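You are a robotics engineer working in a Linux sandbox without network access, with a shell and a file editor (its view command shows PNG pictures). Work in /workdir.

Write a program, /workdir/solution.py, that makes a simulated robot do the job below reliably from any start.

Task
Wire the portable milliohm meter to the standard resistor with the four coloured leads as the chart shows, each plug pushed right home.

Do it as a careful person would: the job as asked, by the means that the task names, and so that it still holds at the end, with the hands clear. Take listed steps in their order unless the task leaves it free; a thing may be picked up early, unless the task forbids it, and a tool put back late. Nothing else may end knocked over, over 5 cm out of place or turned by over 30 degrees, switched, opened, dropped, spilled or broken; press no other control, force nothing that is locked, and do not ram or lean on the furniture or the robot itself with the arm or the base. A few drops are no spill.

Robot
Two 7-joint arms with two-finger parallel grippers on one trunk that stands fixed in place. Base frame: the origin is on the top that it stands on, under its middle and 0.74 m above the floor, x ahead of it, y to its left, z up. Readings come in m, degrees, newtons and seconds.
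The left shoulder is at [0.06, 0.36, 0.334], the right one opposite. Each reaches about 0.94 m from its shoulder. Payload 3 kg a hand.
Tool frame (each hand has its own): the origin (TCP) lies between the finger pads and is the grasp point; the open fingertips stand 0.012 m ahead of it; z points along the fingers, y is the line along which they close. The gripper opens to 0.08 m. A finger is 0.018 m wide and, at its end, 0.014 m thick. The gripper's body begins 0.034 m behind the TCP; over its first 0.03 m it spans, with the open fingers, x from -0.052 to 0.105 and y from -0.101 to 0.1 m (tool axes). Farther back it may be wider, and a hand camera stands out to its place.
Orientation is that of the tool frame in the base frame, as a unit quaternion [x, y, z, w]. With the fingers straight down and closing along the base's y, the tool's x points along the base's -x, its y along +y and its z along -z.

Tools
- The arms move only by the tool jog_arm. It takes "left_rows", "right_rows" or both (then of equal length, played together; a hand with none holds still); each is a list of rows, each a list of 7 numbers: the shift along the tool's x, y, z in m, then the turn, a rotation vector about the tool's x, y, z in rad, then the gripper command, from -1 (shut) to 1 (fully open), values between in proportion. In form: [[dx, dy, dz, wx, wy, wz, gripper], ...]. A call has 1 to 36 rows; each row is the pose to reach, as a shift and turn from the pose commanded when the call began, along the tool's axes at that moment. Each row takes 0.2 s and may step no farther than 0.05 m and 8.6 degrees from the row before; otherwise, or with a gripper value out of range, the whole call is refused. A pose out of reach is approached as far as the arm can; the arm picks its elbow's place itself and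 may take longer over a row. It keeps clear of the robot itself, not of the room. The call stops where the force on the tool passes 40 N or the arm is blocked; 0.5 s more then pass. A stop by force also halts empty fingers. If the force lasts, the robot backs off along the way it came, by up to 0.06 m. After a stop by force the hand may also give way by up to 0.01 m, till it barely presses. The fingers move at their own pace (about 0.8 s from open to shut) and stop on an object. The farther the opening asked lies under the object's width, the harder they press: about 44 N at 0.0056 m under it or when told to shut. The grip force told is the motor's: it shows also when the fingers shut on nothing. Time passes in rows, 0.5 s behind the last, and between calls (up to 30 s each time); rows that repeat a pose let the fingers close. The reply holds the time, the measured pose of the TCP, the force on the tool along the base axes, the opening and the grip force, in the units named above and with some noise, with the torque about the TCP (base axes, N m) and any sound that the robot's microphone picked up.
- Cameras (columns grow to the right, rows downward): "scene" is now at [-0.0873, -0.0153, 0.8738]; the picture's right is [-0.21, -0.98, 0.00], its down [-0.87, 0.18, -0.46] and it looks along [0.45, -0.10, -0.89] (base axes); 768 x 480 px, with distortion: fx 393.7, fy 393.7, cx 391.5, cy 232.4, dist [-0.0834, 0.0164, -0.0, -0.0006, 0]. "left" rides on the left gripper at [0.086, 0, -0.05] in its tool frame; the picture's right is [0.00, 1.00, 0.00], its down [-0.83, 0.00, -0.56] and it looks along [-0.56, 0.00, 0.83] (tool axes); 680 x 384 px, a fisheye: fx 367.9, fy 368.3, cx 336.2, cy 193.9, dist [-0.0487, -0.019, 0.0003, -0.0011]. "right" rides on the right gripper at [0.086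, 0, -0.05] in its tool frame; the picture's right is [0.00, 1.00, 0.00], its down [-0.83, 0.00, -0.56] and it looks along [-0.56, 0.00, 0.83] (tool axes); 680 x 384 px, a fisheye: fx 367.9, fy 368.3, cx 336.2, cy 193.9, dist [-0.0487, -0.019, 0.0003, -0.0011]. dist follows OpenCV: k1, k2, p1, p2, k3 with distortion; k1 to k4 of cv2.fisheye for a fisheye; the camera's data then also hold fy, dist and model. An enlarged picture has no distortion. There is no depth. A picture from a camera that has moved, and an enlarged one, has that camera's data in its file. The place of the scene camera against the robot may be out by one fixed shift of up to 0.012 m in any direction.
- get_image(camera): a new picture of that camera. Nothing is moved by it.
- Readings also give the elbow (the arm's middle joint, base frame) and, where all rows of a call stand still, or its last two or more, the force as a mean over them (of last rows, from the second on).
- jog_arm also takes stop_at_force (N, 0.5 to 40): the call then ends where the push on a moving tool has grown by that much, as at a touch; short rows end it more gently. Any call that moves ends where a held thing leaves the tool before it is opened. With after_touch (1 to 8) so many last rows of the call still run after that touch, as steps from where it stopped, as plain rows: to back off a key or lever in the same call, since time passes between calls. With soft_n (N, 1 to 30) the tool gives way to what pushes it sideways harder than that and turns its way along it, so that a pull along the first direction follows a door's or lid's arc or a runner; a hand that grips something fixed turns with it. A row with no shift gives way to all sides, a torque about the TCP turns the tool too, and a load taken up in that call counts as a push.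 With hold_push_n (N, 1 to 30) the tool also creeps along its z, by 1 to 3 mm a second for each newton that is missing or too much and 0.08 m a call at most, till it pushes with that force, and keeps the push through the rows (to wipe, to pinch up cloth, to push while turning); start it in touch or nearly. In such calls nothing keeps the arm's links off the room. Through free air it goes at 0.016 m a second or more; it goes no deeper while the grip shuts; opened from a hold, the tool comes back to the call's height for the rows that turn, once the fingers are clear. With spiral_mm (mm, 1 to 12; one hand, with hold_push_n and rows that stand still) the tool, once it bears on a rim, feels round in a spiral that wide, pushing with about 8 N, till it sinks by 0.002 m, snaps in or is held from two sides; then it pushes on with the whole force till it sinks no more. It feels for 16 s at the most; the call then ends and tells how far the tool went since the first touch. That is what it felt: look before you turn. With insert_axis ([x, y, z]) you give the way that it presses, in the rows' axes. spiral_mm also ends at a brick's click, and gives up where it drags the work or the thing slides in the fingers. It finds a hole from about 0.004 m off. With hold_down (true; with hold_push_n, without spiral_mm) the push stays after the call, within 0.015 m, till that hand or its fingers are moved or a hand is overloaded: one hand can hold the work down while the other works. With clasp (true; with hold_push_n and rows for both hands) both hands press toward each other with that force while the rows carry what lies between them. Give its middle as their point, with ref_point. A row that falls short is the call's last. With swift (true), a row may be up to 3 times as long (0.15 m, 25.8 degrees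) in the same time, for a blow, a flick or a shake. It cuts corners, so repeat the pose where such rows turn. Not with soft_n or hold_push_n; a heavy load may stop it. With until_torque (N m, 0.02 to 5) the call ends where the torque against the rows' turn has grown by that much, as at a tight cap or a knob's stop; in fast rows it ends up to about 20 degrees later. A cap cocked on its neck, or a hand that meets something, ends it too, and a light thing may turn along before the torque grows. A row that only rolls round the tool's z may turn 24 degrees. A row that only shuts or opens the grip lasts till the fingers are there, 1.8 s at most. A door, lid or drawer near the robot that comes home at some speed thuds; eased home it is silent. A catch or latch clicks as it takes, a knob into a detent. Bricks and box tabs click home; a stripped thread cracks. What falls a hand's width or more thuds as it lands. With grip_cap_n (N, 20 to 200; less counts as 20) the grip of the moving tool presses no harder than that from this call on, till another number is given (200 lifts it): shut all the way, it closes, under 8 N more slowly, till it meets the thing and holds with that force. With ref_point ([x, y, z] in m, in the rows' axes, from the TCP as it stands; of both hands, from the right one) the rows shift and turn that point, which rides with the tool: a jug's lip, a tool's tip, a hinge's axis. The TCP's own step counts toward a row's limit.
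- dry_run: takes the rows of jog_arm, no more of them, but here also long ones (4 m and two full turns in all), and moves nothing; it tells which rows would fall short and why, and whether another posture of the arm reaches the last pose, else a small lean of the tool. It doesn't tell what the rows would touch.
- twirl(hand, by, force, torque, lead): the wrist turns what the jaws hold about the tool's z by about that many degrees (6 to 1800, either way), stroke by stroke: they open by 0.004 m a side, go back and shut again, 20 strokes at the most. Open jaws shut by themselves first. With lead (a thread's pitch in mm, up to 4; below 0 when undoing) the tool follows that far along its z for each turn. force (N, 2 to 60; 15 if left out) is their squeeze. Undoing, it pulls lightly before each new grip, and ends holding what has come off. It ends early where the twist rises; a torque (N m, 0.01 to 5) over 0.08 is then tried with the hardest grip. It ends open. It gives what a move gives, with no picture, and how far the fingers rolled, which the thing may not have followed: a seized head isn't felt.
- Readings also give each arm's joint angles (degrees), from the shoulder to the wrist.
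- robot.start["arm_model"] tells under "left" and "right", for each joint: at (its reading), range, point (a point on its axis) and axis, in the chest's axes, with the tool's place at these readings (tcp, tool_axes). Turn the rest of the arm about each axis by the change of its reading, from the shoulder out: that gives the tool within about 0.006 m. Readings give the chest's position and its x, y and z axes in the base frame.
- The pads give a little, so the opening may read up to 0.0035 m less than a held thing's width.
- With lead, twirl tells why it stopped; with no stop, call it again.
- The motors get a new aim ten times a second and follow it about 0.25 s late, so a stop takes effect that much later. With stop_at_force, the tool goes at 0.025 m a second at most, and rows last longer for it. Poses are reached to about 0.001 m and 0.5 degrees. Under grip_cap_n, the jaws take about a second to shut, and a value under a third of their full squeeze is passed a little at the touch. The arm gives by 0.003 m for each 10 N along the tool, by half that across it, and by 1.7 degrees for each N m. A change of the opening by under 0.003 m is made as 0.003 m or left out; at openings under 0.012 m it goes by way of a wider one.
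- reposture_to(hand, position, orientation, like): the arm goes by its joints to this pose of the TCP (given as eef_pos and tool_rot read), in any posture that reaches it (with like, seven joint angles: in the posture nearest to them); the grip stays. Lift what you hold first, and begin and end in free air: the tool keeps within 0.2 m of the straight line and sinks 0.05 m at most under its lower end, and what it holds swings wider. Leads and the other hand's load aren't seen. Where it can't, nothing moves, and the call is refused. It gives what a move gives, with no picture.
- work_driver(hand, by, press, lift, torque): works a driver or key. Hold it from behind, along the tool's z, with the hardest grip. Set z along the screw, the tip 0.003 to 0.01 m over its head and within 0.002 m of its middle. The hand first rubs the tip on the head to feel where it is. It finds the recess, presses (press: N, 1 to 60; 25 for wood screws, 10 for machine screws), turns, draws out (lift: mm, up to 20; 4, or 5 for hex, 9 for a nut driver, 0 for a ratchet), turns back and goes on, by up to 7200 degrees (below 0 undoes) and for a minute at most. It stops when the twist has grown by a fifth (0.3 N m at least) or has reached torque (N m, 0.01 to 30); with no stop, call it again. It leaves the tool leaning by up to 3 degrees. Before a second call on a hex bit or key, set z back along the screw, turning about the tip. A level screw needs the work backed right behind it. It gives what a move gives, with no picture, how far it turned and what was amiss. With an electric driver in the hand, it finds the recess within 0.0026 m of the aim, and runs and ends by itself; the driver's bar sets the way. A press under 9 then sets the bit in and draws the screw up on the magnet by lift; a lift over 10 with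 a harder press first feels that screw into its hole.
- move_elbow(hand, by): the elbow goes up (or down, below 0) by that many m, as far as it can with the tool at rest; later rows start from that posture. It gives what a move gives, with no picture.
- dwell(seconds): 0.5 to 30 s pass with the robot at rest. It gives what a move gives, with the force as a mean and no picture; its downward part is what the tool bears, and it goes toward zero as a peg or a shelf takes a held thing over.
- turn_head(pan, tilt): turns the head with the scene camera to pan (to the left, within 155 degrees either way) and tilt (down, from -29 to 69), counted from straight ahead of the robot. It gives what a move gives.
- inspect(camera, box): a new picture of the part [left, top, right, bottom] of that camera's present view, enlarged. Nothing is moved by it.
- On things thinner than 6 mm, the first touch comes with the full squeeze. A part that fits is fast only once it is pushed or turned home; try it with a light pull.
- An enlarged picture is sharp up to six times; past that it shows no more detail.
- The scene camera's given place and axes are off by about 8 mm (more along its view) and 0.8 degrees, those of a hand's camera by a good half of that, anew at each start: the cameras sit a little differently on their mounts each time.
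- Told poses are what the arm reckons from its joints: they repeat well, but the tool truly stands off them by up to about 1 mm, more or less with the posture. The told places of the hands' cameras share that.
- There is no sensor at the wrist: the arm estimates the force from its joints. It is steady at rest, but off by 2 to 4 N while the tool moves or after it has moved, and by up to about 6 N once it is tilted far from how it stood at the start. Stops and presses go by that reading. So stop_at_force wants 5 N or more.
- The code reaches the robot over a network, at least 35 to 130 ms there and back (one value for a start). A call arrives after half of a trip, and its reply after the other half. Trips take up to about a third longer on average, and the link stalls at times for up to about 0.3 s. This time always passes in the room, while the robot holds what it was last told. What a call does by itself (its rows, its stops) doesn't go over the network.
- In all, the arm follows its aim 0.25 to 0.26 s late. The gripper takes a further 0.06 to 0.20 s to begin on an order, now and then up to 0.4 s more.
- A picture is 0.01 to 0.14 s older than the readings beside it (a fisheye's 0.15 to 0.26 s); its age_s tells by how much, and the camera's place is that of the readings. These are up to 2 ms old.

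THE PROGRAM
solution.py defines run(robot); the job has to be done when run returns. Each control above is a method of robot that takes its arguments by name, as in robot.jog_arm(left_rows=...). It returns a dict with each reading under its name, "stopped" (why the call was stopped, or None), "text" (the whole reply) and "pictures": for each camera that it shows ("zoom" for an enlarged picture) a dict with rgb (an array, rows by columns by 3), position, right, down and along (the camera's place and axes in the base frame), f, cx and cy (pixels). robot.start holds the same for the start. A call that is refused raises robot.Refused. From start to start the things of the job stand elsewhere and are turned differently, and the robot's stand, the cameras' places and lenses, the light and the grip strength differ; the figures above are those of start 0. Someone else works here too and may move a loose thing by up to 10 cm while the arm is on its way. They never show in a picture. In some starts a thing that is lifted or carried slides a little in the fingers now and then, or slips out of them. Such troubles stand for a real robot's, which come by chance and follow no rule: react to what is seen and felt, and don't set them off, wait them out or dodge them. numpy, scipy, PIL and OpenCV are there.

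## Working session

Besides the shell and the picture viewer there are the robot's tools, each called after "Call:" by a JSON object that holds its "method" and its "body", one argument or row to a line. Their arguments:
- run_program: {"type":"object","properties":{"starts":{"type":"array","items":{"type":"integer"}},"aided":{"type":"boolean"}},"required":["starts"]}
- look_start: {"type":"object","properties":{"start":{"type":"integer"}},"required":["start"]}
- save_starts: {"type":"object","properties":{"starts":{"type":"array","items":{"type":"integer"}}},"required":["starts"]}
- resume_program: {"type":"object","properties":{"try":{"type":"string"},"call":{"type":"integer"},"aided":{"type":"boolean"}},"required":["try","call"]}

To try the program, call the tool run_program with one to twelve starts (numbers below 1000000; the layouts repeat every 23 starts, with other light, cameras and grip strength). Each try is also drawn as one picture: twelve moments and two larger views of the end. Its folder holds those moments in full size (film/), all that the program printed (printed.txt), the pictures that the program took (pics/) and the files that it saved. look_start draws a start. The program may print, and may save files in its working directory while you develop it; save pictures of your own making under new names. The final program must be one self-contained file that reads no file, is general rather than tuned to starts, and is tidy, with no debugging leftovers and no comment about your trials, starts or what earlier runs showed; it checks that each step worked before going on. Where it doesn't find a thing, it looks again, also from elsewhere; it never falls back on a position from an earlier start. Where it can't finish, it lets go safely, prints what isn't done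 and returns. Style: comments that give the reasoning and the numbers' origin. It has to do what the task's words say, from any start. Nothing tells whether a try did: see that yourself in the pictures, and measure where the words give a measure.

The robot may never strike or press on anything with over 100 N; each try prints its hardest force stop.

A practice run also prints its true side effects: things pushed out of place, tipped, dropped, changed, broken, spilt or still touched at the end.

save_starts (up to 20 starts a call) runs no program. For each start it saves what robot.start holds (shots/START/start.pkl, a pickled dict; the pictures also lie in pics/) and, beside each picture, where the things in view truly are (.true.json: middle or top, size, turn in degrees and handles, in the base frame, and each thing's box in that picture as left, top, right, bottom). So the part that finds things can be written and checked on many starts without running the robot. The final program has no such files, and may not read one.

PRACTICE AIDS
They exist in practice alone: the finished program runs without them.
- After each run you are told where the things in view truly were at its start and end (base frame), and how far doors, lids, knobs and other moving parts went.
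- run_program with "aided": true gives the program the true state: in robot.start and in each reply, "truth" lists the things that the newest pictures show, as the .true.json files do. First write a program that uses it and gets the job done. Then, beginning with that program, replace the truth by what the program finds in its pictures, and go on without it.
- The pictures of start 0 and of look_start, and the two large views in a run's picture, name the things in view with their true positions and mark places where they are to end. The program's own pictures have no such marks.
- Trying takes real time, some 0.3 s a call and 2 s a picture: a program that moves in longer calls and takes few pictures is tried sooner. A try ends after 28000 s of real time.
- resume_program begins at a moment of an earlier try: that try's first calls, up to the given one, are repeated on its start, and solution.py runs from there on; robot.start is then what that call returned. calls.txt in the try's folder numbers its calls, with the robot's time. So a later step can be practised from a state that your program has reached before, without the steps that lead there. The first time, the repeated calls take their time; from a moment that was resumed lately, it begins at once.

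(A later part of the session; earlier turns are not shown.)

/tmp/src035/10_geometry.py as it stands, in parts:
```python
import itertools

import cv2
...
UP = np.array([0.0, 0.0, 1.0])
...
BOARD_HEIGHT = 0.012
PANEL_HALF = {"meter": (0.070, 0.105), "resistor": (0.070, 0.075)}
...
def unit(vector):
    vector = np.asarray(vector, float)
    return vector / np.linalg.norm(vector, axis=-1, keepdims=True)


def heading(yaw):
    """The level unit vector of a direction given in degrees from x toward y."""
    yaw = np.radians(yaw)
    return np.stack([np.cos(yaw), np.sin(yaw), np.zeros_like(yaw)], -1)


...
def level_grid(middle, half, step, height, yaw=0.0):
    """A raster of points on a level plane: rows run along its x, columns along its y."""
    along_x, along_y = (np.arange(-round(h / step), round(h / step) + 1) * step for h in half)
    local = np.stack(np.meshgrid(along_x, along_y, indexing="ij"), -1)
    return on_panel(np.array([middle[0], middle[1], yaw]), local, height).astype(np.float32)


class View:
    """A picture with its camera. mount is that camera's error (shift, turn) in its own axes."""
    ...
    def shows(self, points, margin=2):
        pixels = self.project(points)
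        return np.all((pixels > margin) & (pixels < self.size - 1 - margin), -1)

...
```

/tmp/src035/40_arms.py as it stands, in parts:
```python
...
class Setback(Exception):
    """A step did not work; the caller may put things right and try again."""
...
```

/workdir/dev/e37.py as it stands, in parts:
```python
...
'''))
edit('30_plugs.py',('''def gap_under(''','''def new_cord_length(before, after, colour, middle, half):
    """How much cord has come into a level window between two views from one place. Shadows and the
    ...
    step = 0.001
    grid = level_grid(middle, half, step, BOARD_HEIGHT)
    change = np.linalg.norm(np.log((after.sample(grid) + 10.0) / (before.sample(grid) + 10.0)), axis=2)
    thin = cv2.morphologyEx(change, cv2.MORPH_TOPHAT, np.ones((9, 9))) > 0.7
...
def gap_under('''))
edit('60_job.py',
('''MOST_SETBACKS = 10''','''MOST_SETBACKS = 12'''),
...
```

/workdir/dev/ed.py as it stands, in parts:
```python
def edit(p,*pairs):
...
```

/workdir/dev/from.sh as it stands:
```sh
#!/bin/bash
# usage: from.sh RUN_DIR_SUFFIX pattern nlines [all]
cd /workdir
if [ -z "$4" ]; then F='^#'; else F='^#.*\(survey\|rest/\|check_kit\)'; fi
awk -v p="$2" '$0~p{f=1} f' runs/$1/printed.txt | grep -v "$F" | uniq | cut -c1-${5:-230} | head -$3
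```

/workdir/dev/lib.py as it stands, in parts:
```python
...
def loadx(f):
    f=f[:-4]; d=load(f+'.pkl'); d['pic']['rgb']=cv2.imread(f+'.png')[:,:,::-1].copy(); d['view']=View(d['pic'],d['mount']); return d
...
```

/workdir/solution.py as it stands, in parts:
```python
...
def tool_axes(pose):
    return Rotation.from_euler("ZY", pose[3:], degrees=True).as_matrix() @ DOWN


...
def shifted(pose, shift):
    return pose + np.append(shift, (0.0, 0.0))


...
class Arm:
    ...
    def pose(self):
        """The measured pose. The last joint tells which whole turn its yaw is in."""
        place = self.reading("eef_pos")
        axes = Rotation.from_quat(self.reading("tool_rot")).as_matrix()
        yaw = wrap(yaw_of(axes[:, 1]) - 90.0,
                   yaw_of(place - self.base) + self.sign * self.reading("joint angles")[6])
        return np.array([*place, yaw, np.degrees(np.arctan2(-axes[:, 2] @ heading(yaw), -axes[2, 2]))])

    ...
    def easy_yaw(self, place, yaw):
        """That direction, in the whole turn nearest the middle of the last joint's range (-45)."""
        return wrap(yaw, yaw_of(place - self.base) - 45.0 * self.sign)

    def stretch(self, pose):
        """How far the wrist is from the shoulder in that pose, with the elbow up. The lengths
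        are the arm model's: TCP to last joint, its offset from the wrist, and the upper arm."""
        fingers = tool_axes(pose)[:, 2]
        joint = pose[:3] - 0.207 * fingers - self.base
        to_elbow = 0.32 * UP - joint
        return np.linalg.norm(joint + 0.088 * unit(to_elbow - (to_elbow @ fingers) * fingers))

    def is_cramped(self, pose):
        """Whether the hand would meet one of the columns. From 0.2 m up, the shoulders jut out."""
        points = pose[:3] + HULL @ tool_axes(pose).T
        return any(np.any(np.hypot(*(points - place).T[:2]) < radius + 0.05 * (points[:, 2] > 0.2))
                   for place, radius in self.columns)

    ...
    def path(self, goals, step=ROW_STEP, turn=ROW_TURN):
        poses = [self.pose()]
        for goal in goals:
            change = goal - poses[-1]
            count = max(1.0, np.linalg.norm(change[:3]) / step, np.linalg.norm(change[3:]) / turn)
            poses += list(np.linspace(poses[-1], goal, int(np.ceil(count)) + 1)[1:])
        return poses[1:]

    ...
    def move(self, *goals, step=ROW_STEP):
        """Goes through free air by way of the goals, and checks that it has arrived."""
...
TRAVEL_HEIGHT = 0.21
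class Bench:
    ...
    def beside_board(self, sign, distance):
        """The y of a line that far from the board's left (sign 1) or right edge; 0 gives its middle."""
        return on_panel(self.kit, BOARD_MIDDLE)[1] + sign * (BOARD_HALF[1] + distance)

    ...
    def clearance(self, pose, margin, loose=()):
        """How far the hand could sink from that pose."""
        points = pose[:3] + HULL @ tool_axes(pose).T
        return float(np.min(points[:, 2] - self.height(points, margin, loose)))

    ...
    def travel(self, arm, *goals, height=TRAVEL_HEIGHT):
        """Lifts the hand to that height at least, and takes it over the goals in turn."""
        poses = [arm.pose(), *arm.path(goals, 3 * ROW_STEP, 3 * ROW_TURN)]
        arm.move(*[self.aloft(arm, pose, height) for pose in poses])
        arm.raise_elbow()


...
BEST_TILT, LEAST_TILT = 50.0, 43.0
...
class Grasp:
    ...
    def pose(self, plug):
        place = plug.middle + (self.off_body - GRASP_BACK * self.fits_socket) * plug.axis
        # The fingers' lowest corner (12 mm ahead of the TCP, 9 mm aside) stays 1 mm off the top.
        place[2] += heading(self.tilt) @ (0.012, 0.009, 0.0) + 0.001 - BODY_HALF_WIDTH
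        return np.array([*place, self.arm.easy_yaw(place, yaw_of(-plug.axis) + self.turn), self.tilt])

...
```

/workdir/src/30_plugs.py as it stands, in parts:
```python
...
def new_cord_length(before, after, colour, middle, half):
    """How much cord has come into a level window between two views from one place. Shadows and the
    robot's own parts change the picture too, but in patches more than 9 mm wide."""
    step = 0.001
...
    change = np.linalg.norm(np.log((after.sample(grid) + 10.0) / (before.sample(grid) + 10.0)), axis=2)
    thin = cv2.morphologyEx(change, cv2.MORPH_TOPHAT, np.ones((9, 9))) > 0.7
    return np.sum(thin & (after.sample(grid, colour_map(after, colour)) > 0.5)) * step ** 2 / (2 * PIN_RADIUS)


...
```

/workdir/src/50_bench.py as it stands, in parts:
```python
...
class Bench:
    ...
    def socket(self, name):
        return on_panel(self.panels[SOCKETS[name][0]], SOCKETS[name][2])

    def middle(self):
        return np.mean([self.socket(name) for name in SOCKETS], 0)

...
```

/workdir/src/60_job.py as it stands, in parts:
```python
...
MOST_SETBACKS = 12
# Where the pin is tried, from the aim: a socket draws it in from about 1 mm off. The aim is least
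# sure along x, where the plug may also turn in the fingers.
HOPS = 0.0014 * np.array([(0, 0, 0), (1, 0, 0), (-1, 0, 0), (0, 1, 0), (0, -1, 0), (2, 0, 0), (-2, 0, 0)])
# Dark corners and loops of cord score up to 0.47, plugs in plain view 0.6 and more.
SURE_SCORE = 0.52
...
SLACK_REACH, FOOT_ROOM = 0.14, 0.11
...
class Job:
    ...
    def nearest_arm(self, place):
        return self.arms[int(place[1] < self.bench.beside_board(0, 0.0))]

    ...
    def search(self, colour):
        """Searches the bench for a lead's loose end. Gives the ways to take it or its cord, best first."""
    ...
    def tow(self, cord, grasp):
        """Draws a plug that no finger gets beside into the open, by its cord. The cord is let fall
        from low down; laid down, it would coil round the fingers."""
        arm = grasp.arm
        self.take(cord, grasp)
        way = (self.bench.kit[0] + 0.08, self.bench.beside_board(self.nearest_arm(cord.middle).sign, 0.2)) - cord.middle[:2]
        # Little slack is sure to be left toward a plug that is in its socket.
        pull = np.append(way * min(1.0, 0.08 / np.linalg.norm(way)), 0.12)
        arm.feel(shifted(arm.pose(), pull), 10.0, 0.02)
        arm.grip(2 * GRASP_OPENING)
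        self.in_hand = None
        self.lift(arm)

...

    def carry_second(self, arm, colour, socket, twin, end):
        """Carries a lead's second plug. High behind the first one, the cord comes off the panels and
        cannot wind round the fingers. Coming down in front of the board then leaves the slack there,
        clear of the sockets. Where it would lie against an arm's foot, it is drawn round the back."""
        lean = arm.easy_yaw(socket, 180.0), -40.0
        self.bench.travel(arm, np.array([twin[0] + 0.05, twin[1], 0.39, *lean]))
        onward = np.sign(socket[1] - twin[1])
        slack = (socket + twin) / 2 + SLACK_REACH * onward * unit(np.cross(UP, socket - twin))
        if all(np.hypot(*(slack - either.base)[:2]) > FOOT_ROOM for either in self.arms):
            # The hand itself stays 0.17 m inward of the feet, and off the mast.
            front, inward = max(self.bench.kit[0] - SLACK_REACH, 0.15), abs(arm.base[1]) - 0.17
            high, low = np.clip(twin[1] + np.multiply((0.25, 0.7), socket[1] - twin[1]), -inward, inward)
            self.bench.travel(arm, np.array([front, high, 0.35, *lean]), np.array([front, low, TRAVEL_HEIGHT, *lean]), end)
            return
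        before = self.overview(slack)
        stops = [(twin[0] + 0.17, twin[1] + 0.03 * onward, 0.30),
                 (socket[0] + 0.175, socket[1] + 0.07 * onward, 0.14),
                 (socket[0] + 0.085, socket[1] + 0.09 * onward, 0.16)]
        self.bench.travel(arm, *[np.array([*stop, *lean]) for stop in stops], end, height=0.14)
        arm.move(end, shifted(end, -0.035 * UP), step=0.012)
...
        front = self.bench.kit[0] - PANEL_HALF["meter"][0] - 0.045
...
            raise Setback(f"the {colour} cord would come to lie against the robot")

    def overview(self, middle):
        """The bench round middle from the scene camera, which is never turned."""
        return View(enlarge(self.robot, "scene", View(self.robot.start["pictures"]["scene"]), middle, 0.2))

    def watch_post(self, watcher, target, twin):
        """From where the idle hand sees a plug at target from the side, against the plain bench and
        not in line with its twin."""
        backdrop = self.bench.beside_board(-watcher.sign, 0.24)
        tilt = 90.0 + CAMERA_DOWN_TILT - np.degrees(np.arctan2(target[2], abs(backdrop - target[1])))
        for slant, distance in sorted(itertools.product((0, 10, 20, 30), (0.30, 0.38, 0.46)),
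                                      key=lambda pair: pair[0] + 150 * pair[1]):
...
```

View /tmp/m.png

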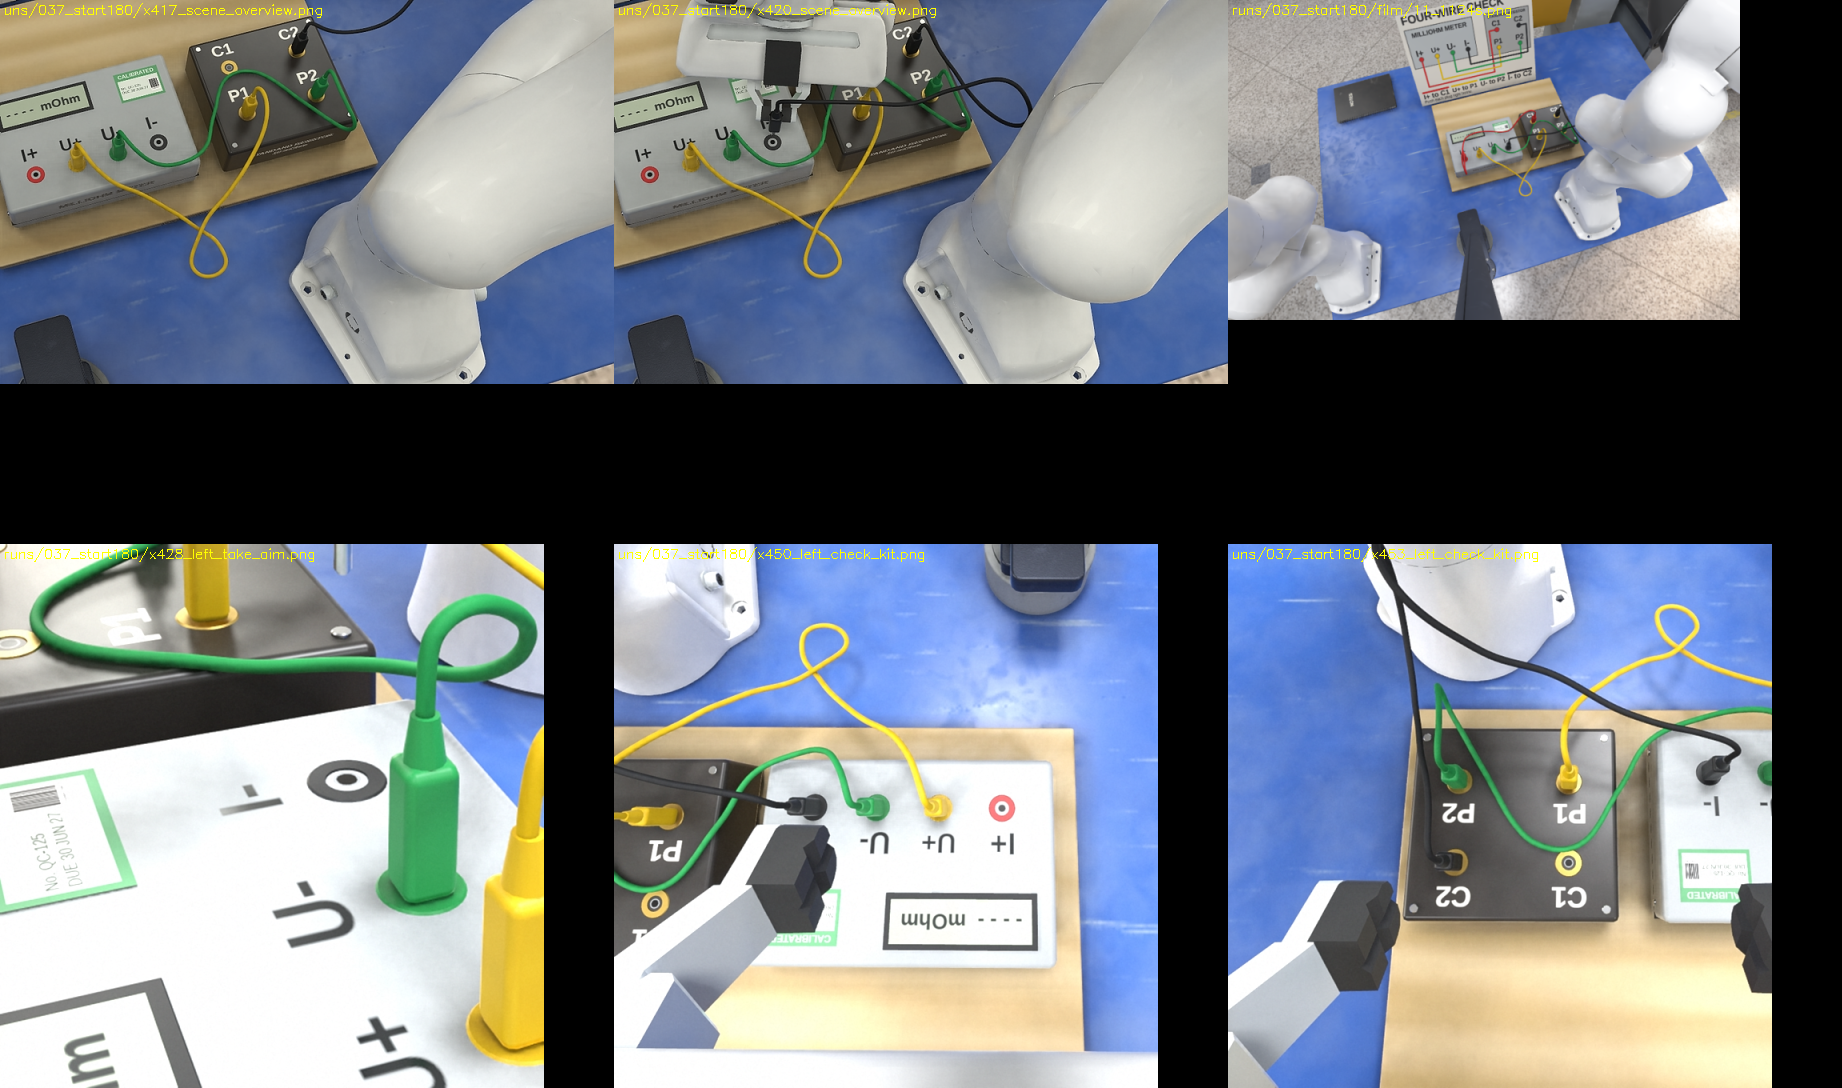

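```bash
cd /workdir/dev; cat > e38.py <<'E'
from ed import edit
edit('30_plugs.py',('''    grid = level_grid(middle, half, step, BOARD_HEIGHT)
    change''','''    grid = level_grid(middle, half, step, middle[2])
    change'''))
edit('60_job.py',(('''        # A twisted cord springs out''','''            raise Setback(f"the {colour} cord would'''),
'''        after = self.overview(slack)
        # A twisted cord springs out all the same. Its loop then hangs in front of the panels, or stands
        # 0.17 m high in front of the first plug. Laid down again, the plug rolls and frees the twist.
        front = self.bench.kit[0] - PANEL_HALF["meter"][0] - 0.045
        astray = (new_cord_length(before, after, colour, (front, (socket[1] + twin[1]) / 2, BOARD_HEIGHT), (0.05, 0.13))
                  + new_cord_length(before, after, colour, (front, twin[1], 0.17), (0.05, 0.075)))
        #@ print("ASTRAY", round(astray, 3))
        if astray > 0.05 and self.setbacks[colour] < MOST_SETBACKS / 2:
'''))
E
python3 e38.py; cat > t41.py <<'E'
from lib import *
import re
def both(a,b): return tuple(int(1000*new_cord_length(a,b,'black',m,h)) for m,h in (((0.152,-0.259,0.012),(0.05,0.13)),((0.152,-0.35,0.17),(0.05,0.075))))
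num=lambda f:int(re.search(r'/x(\d+)',f)[1])
for r in sorted(glob.glob('../runs/036*')):
    vs=[View(loadx(f)['pic']) for f in sorted(glob.glob(r+'/x*scene_carry_second.png'), key=num)]
    if vs: print(r[-8:],[both(vs[-1],v) for v in vs[:5]])
for r in sorted(glob.glob(sys.argv[1])):
    fs=sorted(glob.glob(r+'/x*scene_overview.png'), key=num)
    ds=[loadx(f) for f in fs]
    for a,b in zip(ds[::2],ds[1::2]):
        t=[t for t in b['truth'] if t['name'].startswith('black test')][0]
        print(r[-8:],both(View(a['pic']),View(b['pic'])), ((np.array(t['corners'])-[.267,-.1,0])*1000).round().astype(int).tolist())
E
python3 t41.py '../runs/037*'; cd ..; bash dev/sum.sh 037 900 | grep 'did not find'
```

```text
start111 [(0, 3), (0, 0), (0, 0), (0, 0), (0, 0)]
start120 [(1, 4), (1, 3), (0, 3), (0, 1), (0, 1)]
start122 [(0, 0), (0, 0), (0, 0), (0, 0), (0, 0)]
start134 [(0, 0), (0, 0), (0, 0), (0, 0), (0, 0)]
_start19 [(9, 0), (9, 0), (0, 0), (0, 0), (0, 0)]
_start42 [(0, 0), (0, 0), (0, 0), (0, 0), (0, 0)]
_start76 [(141, 15), (139, 11), (0, 0), (0, 0), (0, 0)]
_start88 [(119, 55), (125, 60), (0, 0), (0, 0), (0, 0)]
_start99 [(104, 0), (141, 21), (0, 0), (0, 0), (0, 0)]
start143 (0, 9) [[67, -233, 72], [-36, -67, 159], [-59, -81, 158], [7, -289, 105]]
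start145 (1, 46) [[30, -250, 106], [-35, -68, 148], [-85, -73, 136], [-50, -259, 101]]
start157 (0, 10) [[87, -183, 132], [-36, -42, 146], [-36, -43, 151], [22, -251, 142]]
start157 (0, 14) [[76, -215, 123], [-26, -67, 166], [-44, -72, 150], [26, -257, 142]]
start159 (0, 4) [[67, -230, 71], [-37, -66, 153], [-61, -80, 156], [8, -288, 104]]
start168 (122, 15) [[30, -250, 106], [-42, -64, 157], [-150, -158, 77], [-139, -182, 75]]
start168 (0, 0) [[30, -250, 106], [-37, -65, 160], [-91, -99, 140], [15, -250, 130]]
start180 (197, 35) [[30, -250, 106], [-85, -51, 139], [-151, -161, 53], [30, -250, 106]]
start180 (0, 196) [[30, -250, 106], [-34, -67, 159], [-42, -79, 171], [-128, -275, 187]]
start182 (0, 4) [[30, -250, 106], [-35, -67, 144], [-88, -82, 136], [30, -250, 106]]
start191 (2, 3) [[69, -235, 72], [-37, -67, 142], [-60, -69, 150], [14, -274, 102]]
start203 (95, 83) [[30, -250, 106], [-36, -66, 144], [-126, -96, 154], [-131, -229, 166]]
start203 (0, 0) [[80, -265, 109], [-36, -68, 140], [-36, -68, 140], [28, -283, 146]]
start205 (41, 9) [[30, -250, 106], [-37, -67, 146], [-88, -83, 147], [30, -250, 106]]
 red I+ left;SEEN 41 s50 [-0.8 15.1] own [[-0.2, 0.7]] acr 2 ;SIDE 0.1 -0.6 0.85 True;LEFT [-0. 0.1 14.3];SEEN 41 s43 [-0.7 15.] own [[-0. , 0.5]] acr 2 ;SIDE 0.0 -0.2 0.9 True;LEFT [-0.1 -1.1 15.7];SEEN 41 s43 [-0.8 15.1] own [[-0.1, 0.5]] acr 2 NOPIN;SEEN 41 s52 [-0.8 15.] own [[-0.2, 0.6]] acr 2 ;SIDE 0.1 -0.5 0.92 True;LEFT [1. -0.3 14.4];SEEN 41 s52 [-0.7 15.1] own [[0. , 0.6]] acr 1 ;SIDE -0.1 -0.3 0.92 True;LEFT [0.5 -0.4 14.8];SEEN 41 s52 [-1. 15.] own [[-0.1, 0.7]] acr 1 ;SIDE -0.0 -0.1 0.92 True;LEFT [0.1 0.2 14.7];SEEN 41 s52 [-0.9 15.1] own [[-0.5, 0.5]] acr 1 ;SIDE 0.0 -0.5 0.92 True;LEFT [0.2 -0. 16.1];SEEN 41 s51 [-0.6 15.] own [[-0.3, 0.5]] acr 2 ;SIDE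 -0.2 -0.3 0.92 True;LEFT [0.4 -0.3 16.1];Setback: the red plug did not find socket I+;Setback: the fingers did not close on the red lead alone;
 red I+ left;SEEN 40 s51 [0.2 15.] own [[-0.5, -0.8]] acr 1 ;SIDE 0.3 0.3 0.92 True;LEFT [-0.6 0. 14.1];SEEN 40 s52 [0.1 14.7] own [[-0.5, -0.6]] acr 1 ;SIDE 0.6 0.5 0.94 True;LEFT [-0.6 0.1 14.8];SEEN 40 s51 [0.3 14.8] own [[-0.3, -0.9]] acr 1 ;SIDE 0.4 0.9 0.98 True;LEFT [0.4 -0.4 15.];SEEN 40 s52 [0.2 15.] own [[-0.4, -1.]] acr 1 ;SIDE 0.3 1.1 0.96 True;LEFT [0. -0.9 14.5];SEEN 40 s52 [0.3 15.] own [[-0.7, -0.8]] acr 1 ;SIDE 0.4 1.1 0.92 True;LEFT [0.1 0.2 14.8];SEEN 40 s52 [0.1 14.8] own [[-0.4, -1.1]] acr 1 ;SIDE 0.1 0.5 0.96 True;LEFT [0.5 -0.3 16.3];SEEN 41 s52 [-0.1 15.] own [[-0.4, -0.7]] acr 1 ;SIDE 0.5 0.5 0.94 True;LEFT [0.1 -0.2 16.4];Setback: the red plug did not find socket I+;
```

```bash
cd /workdir; bash dev/from.sh 037_start205 '===== red I' 400 all 210 | grep -A14 -m3 'sideways_error/insp' | grep -v 'take_aim/\(dwel\|insp\)' | cut -c1-200 | head -42; grep -h '^LEFT' runs/03[0-7]*/printed.txt | tr -d '[]' | awk '{printf "%d\n", $4*2+0.5}' | sort -n | uniq -c | awk '{printf "%.1f:%d ", $2/2,$1}'
```

```text
#571 sideways_error/insp t=866.5 w=1833 x571_left_sideways_error
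      T [0.232, -0.033, 0.096] -179 0 | [0.26, 0.185, 0.006] 60 90
SIDE 0.3 0.3 0.92 True
#572 enter/jog_ t=867.4 w=1836 l 1  [0.2423, -0.0323, 0.1141] F [4.2, 0.2, 1.1] w 0.0111 q [51, 17, 3, 133, 35, 62, -152] 
#573 enter/jog_ t=869.2 w=1844 l 8 {'stop_at_force': 6.0} [0.2419, -0.0325, 0.1086] F [4.5, 0.3, 2.1] w 0.0111 q [51, 18, 3, 133, 36, 61, -152] ["stopped in row 6 (left hand): the force on the tool ch
LEFT [-0.6  0.  14.1]
#574 enter/jog_ t=870.5 w=1850 l 4  [0.2416, -0.0273, 0.1644] F [4.2, -0.2, 0.2] w 0.0111 q [49, 3, 4, 145, 53, 53, -138] 
      T [0.233, -0.032, 0.145] -150 0 | [0.26, 0.185, 0.006] -104 90
      T [0.233, -0.032, 0.145] -150 0 | [0.26, 0.185, 0.006] -104 90
      T [0.233, -0.032, 0.145] -150 0 | [0.26, 0.185, 0.006] -104 90
SEEN 40 s52 [ 0.1 14.7] own [array([-0.5, -0.6])] acr 1 
--
#581 sideways_error/insp t=875.1 w=1872 x581_left_sideways_error
      T [0.234, -0.033, 0.096] -179 0 | [0.26, 0.185, 0.006] 60 90
SIDE 0.6 0.5 0.94 True
#582 enter/jog_ t=876.1 w=1876 l 1  [0.2436, -0.0321, 0.113] F [3.9, 1.5, 0.9] w 0.0111 q [48, 17, 5, 132, 35, 62, -152] 
#583 enter/jog_ t=877.7 w=1884 l 7 {'stop_at_force': 6.0} [0.243, -0.0324, 0.109] F [4.5, 0.6, 1.9] w 0.0111 q [48, 18, 5, 132, 35, 61, -152] ["stopped in row 5 (left hand): the force on the tool chan
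LEFT [-0.6  0.1 14.8]
#584 enter/jog_ t=879.0 w=1890 l 4  [0.2417, -0.0275, 0.1644] F [4.1, 0.0, 0.3] w 0.0111 q [47, 2, 6, 145, 53, 52, -138] 
      T [0.234, -0.033, 0.145] -150 1 | [0.26, 0.185, 0.006] -105 90
      T [0.234, -0.033, 0.145] -150 1 | [0.26, 0.185, 0.006] -105 90
      T [0.234, -0.033, 0.145] -150 1 | [0.26, 0.185, 0.006] -105 90
SEEN 40 s51 [ 0.3 14.8] own [array([-0.3, -0.9])] acr 1 
--
#591 sideways_error/insp t=883.8 w=1913 x591_left_sideways_error
      T [0.231, -0.033, 0.096] -180 0 | [0.26, 0.185, 0.006] 60 90
SIDE 0.4 0.9 0.98 True
#592 enter/jog_ t=884.8 w=1916 l 1  [0.2407, -0.0324, 0.1134] F [3.8, -0.4, 1.6] w 0.0111 q [47, 17, 7, 133, 34, 61, -151] 
#593 enter/jog_ t=886.2 w=1923 l 7 {'stop_at_force': 6.0} [0.2413, -0.0326, 0.1095] F [4.0, 0.1, 2.0] w 0.0111 q [47, 18, 8, 133, 34, 61, -151] ["stopped in row 4 (left hand): the force on the tool ch
LEFT [ 0.4 -0.4 15. ]
#594 enter/jog_ t=887.6 w=1930 l 4  [0.2405, -0.0266, 0.1642] F [3.7, -1.3, 1.3] w 0.0111 q [45, 2, 8, 146, 53, 53, -139] 
      T [0.232, -0.032, 0.145] -150 0 | [0.26, 0.185, 0.006] -104 90
      T [0.232, -0.032, 0.145] -150 0 | [0.26, 0.185, 0.006] -104 90
      T [0.232, -0.032, 0.145] -150 0 | [0.26, 0.185, 0.006] -104 90
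SEEN 40 s52 [ 0.2 15. ] own [array([-0.4, -1. ])] acr 1 
9.0:11 9.5:51 10.0:109 10.5:124 11.0:95 11.5:49 12.0:4 12.5:3 13.5:2 14.0:14 14.5:18 15.0:13 15.5:12 16.0:13 16.5:8 17.0:3 18.0:1 18.5:4 
```

```bash
cd /workdir/dev; cat > t45.py <<'E'
import glob,re,sys
n=0
for f in sorted(glob.glob(sys.argv[1])):
    for part in open(f).read().split('=====')[1:]:
        L=[[float(x) for x in m.split()] for m in re.findall(r'^LEFT \[(.*)\]',part,re.M)]
        n+=bool(L)
        if len(L)>1 or (L and L[0][2]>13): print(f[8:20],part.split('\n')[0],[l[2] for l in L], L[0][:2], re.findall(r'^Setback: (.{40})',part,re.M)[:1])
print(n)
E
python3 t45.py '../runs/03[0-7]*/printed.txt'; cd ..; grep -l spiral runs/*/solution.py | head -3
```

```text
031_start21/  red C1 left [16.1, 10.4] [-0.1, -0.3] []
032_start25/  yellow U+ left [15.1, 11.8] [0.3, -0.3] []
032_start25/  yellow P1 left [14.0, 15.3, 11.2] [0.0, 0.1] []
032_start25/  black I- right [17.0, 15.4, 11.0] [0.2, 0.4] []
032_start28/  green U- right [14.2, 10.4] [-0.2, 0.6] []
032_start30/  black I- right [14.5, 16.4, 10.6] [0.5, -0.3] []
032_start42/  green P2 right [14.9, 9.7] [0.2, 0.0] []
032_start51/  yellow P1 left [14.1, 15.2, 11.3] [-0.0, 0.5] []
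032_start65/  yellow U+ left [15.2, 14.3, 11.1] [0.2, -0.1] []
032_start67/  yellow P1 left [14.4, 10.3] [-0.1, -0.1] ['something is in the way at the black lea']
032_start67/  red C1 left [14.7, 10.0] [0.3, 0.1] []
034_start28/  black C2 right [16.2, 14.2, 10.6] [-0.3, -0.1] []
034_start42/  black I- right [14.2, 14.0, 10.1] [0.3, -0.0] []
035_start113  green U- right [14.5, 15.6, 11.0] [0.5, -0.1] []
035_start120  yellow P1 left [13.8, 16.1, 10.6] [0.4, -0.1] []
035_start122  green P2 right [14.8, 10.0] [0.5, 0.1] []
035_start122  red C1 left [13.7, 10.6] [0.7, -0.3] []
035_start136  yellow U+ left [14.4, 16.2, 11.3] [0.0, 0.1] []
035_start74/  green U- right [14.2, 10.2] [0.6, 0.9] []
035_start76/  green P2 right [14.8, 17.0, 10.3] [0.1, -0.1] []
035_start76/  black C2 right [15.7, 16.2, 16.0, 16.2, 11.4] [0.0, 1.2] []
035_start76/  red C1 left [15.4, 11.1] [0.6, -0.1] []
035_start88/  black I- right [14.7, 13.7, 14.6, 14.4, 10.7] [0.4, 0.2] []
035_start97/  red C1 left [15.3, 10.7] [0.1, -0.5] []
036_start111  green P2 right [15.5, 16.1, 15.3, 15.7, 10.2] [-0.1, 0.3] []
036_start120  yellow P1 left [13.9, 16.5, 10.8] [0.1, -0.2] []
036_start134  black I- right [14.9, 16.0, 16.4, 16.3, 11.7] [0.1, 0.1] []
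036_start136  yellow P1 left [14.5, 16.1, 10.0] [0.2, 0.1] ['the fingers did not close on the black l']
036_start76/  black C2 right [14.3, 11.4] [-0.2, -0.2] []
036_start88/  green P2 right [14.6, 16.4, 10.6] [0.1, 0.1] []
036_start88/  green U- right [18.4, 15.7, 18.2, 18.4, 18.7, 16.5, 18.3] [-0.5, 0.6] []
037_start145  green U- right [15.2, 11.8] [0.6, -0.2] []
037_start157  yellow U+ left [14.0, 16.2, 10.5] [-0.2, 0.1] []
037_start157  black I- right [16.9, 11.0] [0.5, 0.4] []
037_start157  red C1 left [13.8, 15.7, 10.8] [-0.1, -0.6] []
037_start180  green U- right [14.9, 8.8] [-0.0, 0.2] []
037_start180  red I+ left [14.3, 15.7, 14.4, 14.8, 14.7, 16.1, 16.1] [-0.0, 0.1] ['the fingers did not close on the red lea']
037_start191  red C1 left [14.5, 10.3] [-0.3, -0.2] []
037_start203  red C1 left [14.2, 9.9] [0.6, 0.1] []
037_start205  yellow P1 left [14.0, 14.4, 11.5] [0.0, 0.2] []
037_start205  red I+ left [14.1, 14.8, 15.0, 14.5, 14.8, 16.3, 16.4] [-0.6, 0.0] []
449
runs/006_start0/solution.py
runs/009_start0/solution.py
runs/009_start1/solution.py
```

```bash
cd /workdir/dev; cat > e39.py <<'E'
from ed import edit
edit('10_geometry.py',('''import itertools
''','''"""Wires the milliohm meter to the standard resistor with the four leads, as the chart shows.

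Each hand's camera is first calibrated on the eight sockets. Then, for every plug: the bench is
searched from several sides, one hand takes the plug, the other hand's camera measures how it sits
in the fingers, the pin is felt into its socket and pressed home, and a close picture confirms it.
After a step that fails, the hands are cleared and the plug is looked for anew.

Lengths are in m, angles in degrees and forces in N; places are in the base frame unless told otherwise.
"""

import itertools
'''))
edit('60_job.py',(('''# Where the pin is tried''','''# Dark corners'''),'''# Where the pin is tried, from the aim. A socket draws it in from about 0.7 mm off, so a honeycomb of
# 1.2 mm leaves no gaps. The aim is least sure along x, where the plug may also turn in the fingers.
HOPS = [np.zeros(3), *0.0012 * heading((0, 180, 60, 240, 120, 300)), *0.0024 * heading((0, 180))]
'''),
(('''    def carry_second(''','''    def overview('''),'''    def carry_second(self, arm, colour, socket, twin, end):
        """Carries a lead's second plug. High behind the first one, the cord comes off the panels and
        cannot wind round the fingers. Coming down in front of the board then leaves the slack there,
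        clear of the sockets."""
        lean = arm.easy_yaw(socket, 180.0), BEST_TILT - 90.0
        self.bench.travel(arm, np.array([twin[0] + 0.05, twin[1], 0.39, *lean]))
        slack = (socket + twin) / 2 + SLACK_REACH * np.sign(socket[1] - twin[1]) * unit(np.cross(UP, socket - twin))
        if any(np.hypot(*(slack - either.base)[:2]) < FOOT_ROOM for either in self.arms):
            self.carry_behind(arm, colour, socket, twin, end)
            return
        # The hand itself stays 0.17 m inward of the feet, and off the mast.
        front, inward = max(self.bench.kit[0] - SLACK_REACH, 0.15), abs(arm.base[1]) - 0.17
        high, low = np.clip(twin[1] + np.multiply((0.25, 0.7), socket[1] - twin[1]), -inward, inward)
        self.bench.travel(arm, np.array([front, high, 0.35, *lean]), np.array([front, low, TRAVEL_HEIGHT, *lean]), end)

    def carry_behind(self, arm, colour, socket, twin, end):
        """Draws the slack round the back of the panels, where in front it would lie against an arm's foot."""
        # A loop that goes astray hangs down to the board before the panels, or stands 0.17 m high
        # before the first plug. Each window is given by its middle and half its size.
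        front = self.bench.kit[0] - PANEL_HALF["meter"][0] - 0.045
        windows = [((front, (socket[1] + twin[1]) / 2, BOARD_HEIGHT), (0.05, 0.13)),
                   ((front, twin[1], 0.17), (0.05, 0.075))]
        middle = np.mean([place for place, _ in windows], 0)
        before = self.overview(middle)
        onward = np.sign(socket[1] - twin[1])
        stops = [(twin[0] + 0.17, twin[1] + 0.03 * onward, 0.30),
                 (socket[0] + 0.175, socket[1] + 0.07 * onward, 0.14),
                 (socket[0] + 0.085, socket[1] + 0.09 * onward, 0.16)]
        self.bench.travel(arm, *[np.append(stop, arm.pose()[3:]) for stop in stops], end, height=0.14)
        # With the pin 2 cm over the panel, the cord lies as it will stay.
        arm.move(end, shifted(end, -0.035 * UP), step=0.012)
        after = self.overview(middle)
        astray = max(new_cord_length(before, after, colour, *window) for window in windows)
        #@ print("ASTRAY", round(astray, 3))
        # A twisted cord springs out by a loop of 0.1 m or more. Laid down again, its plug rolls and frees
        # the twist. Half of the tries are kept for the plugging itself.
        if astray > 0.05 and self.setbacks[colour] < MOST_SETBACKS / 2:
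            raise Setback(f"the {colour} cord would come to lie against the robot")

'''))
E
python3 e39.py; cd ..; bash dev/mk.sh final; python3 - <<'E'
import re,ast,collections
s=open('/workdir/solution.py').read(); t=ast.parse(s)
names=collections.Counter(re.findall(r'[A-Za-z_][A-Za-z_0-9]*',s))
for n in ast.walk(t):
    if isinstance(n,(ast.FunctionDef,ast.ClassDef)) and names[n.name]<2: print('unused',n.name)
    if isinstance(n,ast.Name) and isinstance(n.ctx,ast.Store) and names[n.id]<2: print('unused var',n.id)
    if isinstance(n,ast.Attribute) and isinstance(n.ctx,ast.Store) and names[n.attr]<2: print('unused attr',n.attr)
print([ (i+1,len(l)) for i,l in enumerate(s.split('\n')) if len(l)>120])
import importlib.util,sys
sys.path.insert(0,'/workdir'); import solution; print([ (h*1000).round(1).tolist() for h in solution.HOPS])
E
rm -rf /tmp/src038; cp -r src /tmp/src038
```

```text
1579 solution.py
[(1211, 124), (1351, 121)]
[[0.0, 0.0, 0.0], [1.2, 0.0, 0.0], [-1.2, 0.0, 0.0], [0.6, 1.0, 0.0], [-0.6, -1.0, 0.0], [-0.6, 1.0, 0.0], [0.6, -1.0, 0.0], [2.4, 0.0, 0.0], [-2.4, 0.0, 0.0]]
```

```bash
cd /workdir/dev; cat > e40.py <<'E'
from ed import edit
edit('60_job.py',('''        way = (self.bench.kit[0] + 0.08, self.bench.beside_board(self.nearest_arm(cord.middle).sign, 0.2)) - cord.middle[:2]
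''','''        side = self.nearest_arm(cord.middle).sign
        way = (self.bench.kit[0] + 0.08, self.bench.beside_board(side, 0.2)) - cord.middle[:2]
'''),('''        self.bench.travel(arm, np.array([front, high, 0.35, *lean]), np.array([front, low, TRAVEL_HEIGHT, *lean]), end)
''','''        self.bench.travel(arm, np.array([front, high, 0.35, *lean]), np.array([front, low, TRAVEL_HEIGHT, *lean]), end)
'''))
E
python3 e40.py; cd ..; bash dev/mk.sh final; awk 'length>120{print NR": "$0}' solution.py
```

```text
1580 solution.py
1352:             if (watcher.stretch(pose) > 0.27 and not watcher.is_cramped(pose) and self.bench.clearance(pose, 0.02) > 0.03
```

```bash
cd /workdir/dev; cat > e41.py <<'E'
from ed import edit
edit('60_job.py',('''            if (watcher.stretch(pose) > 0.27 and not watcher.is_cramped(pose) and self.bench.clearance(pose, 0.02) > 0.03
                    and abs((twin - target) @ tool_axes(pose)[:, 1]) > 0.02):
''','''            if (watcher.stretch(pose) > 0.27 and not watcher.is_cramped(pose)
                    and self.bench.clearance(pose, 0.02) > 0.03
                    and abs((twin - target) @ tool_axes(pose)[:, 1]) > 0.02):
'''))
E
python3 e41.py; cd ..; bash dev/mk.sh final; rm -rf /tmp/src038; cp -r src /tmp/src038; grep -c '#@\|truth\|pickle' solution.py; python3 -c "print([(s,s%23) for s in (1008,1010,996,994,989,990,991,992,993,995,997,998)])"
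```

```text
1581 solution.py
0
[(1008, 19), (1010, 21), (996, 7), (994, 5), (989, 0), (990, 1), (991, 2), (992, 3), (993, 4), (995, 6), (997, 8), (998, 9)]
```

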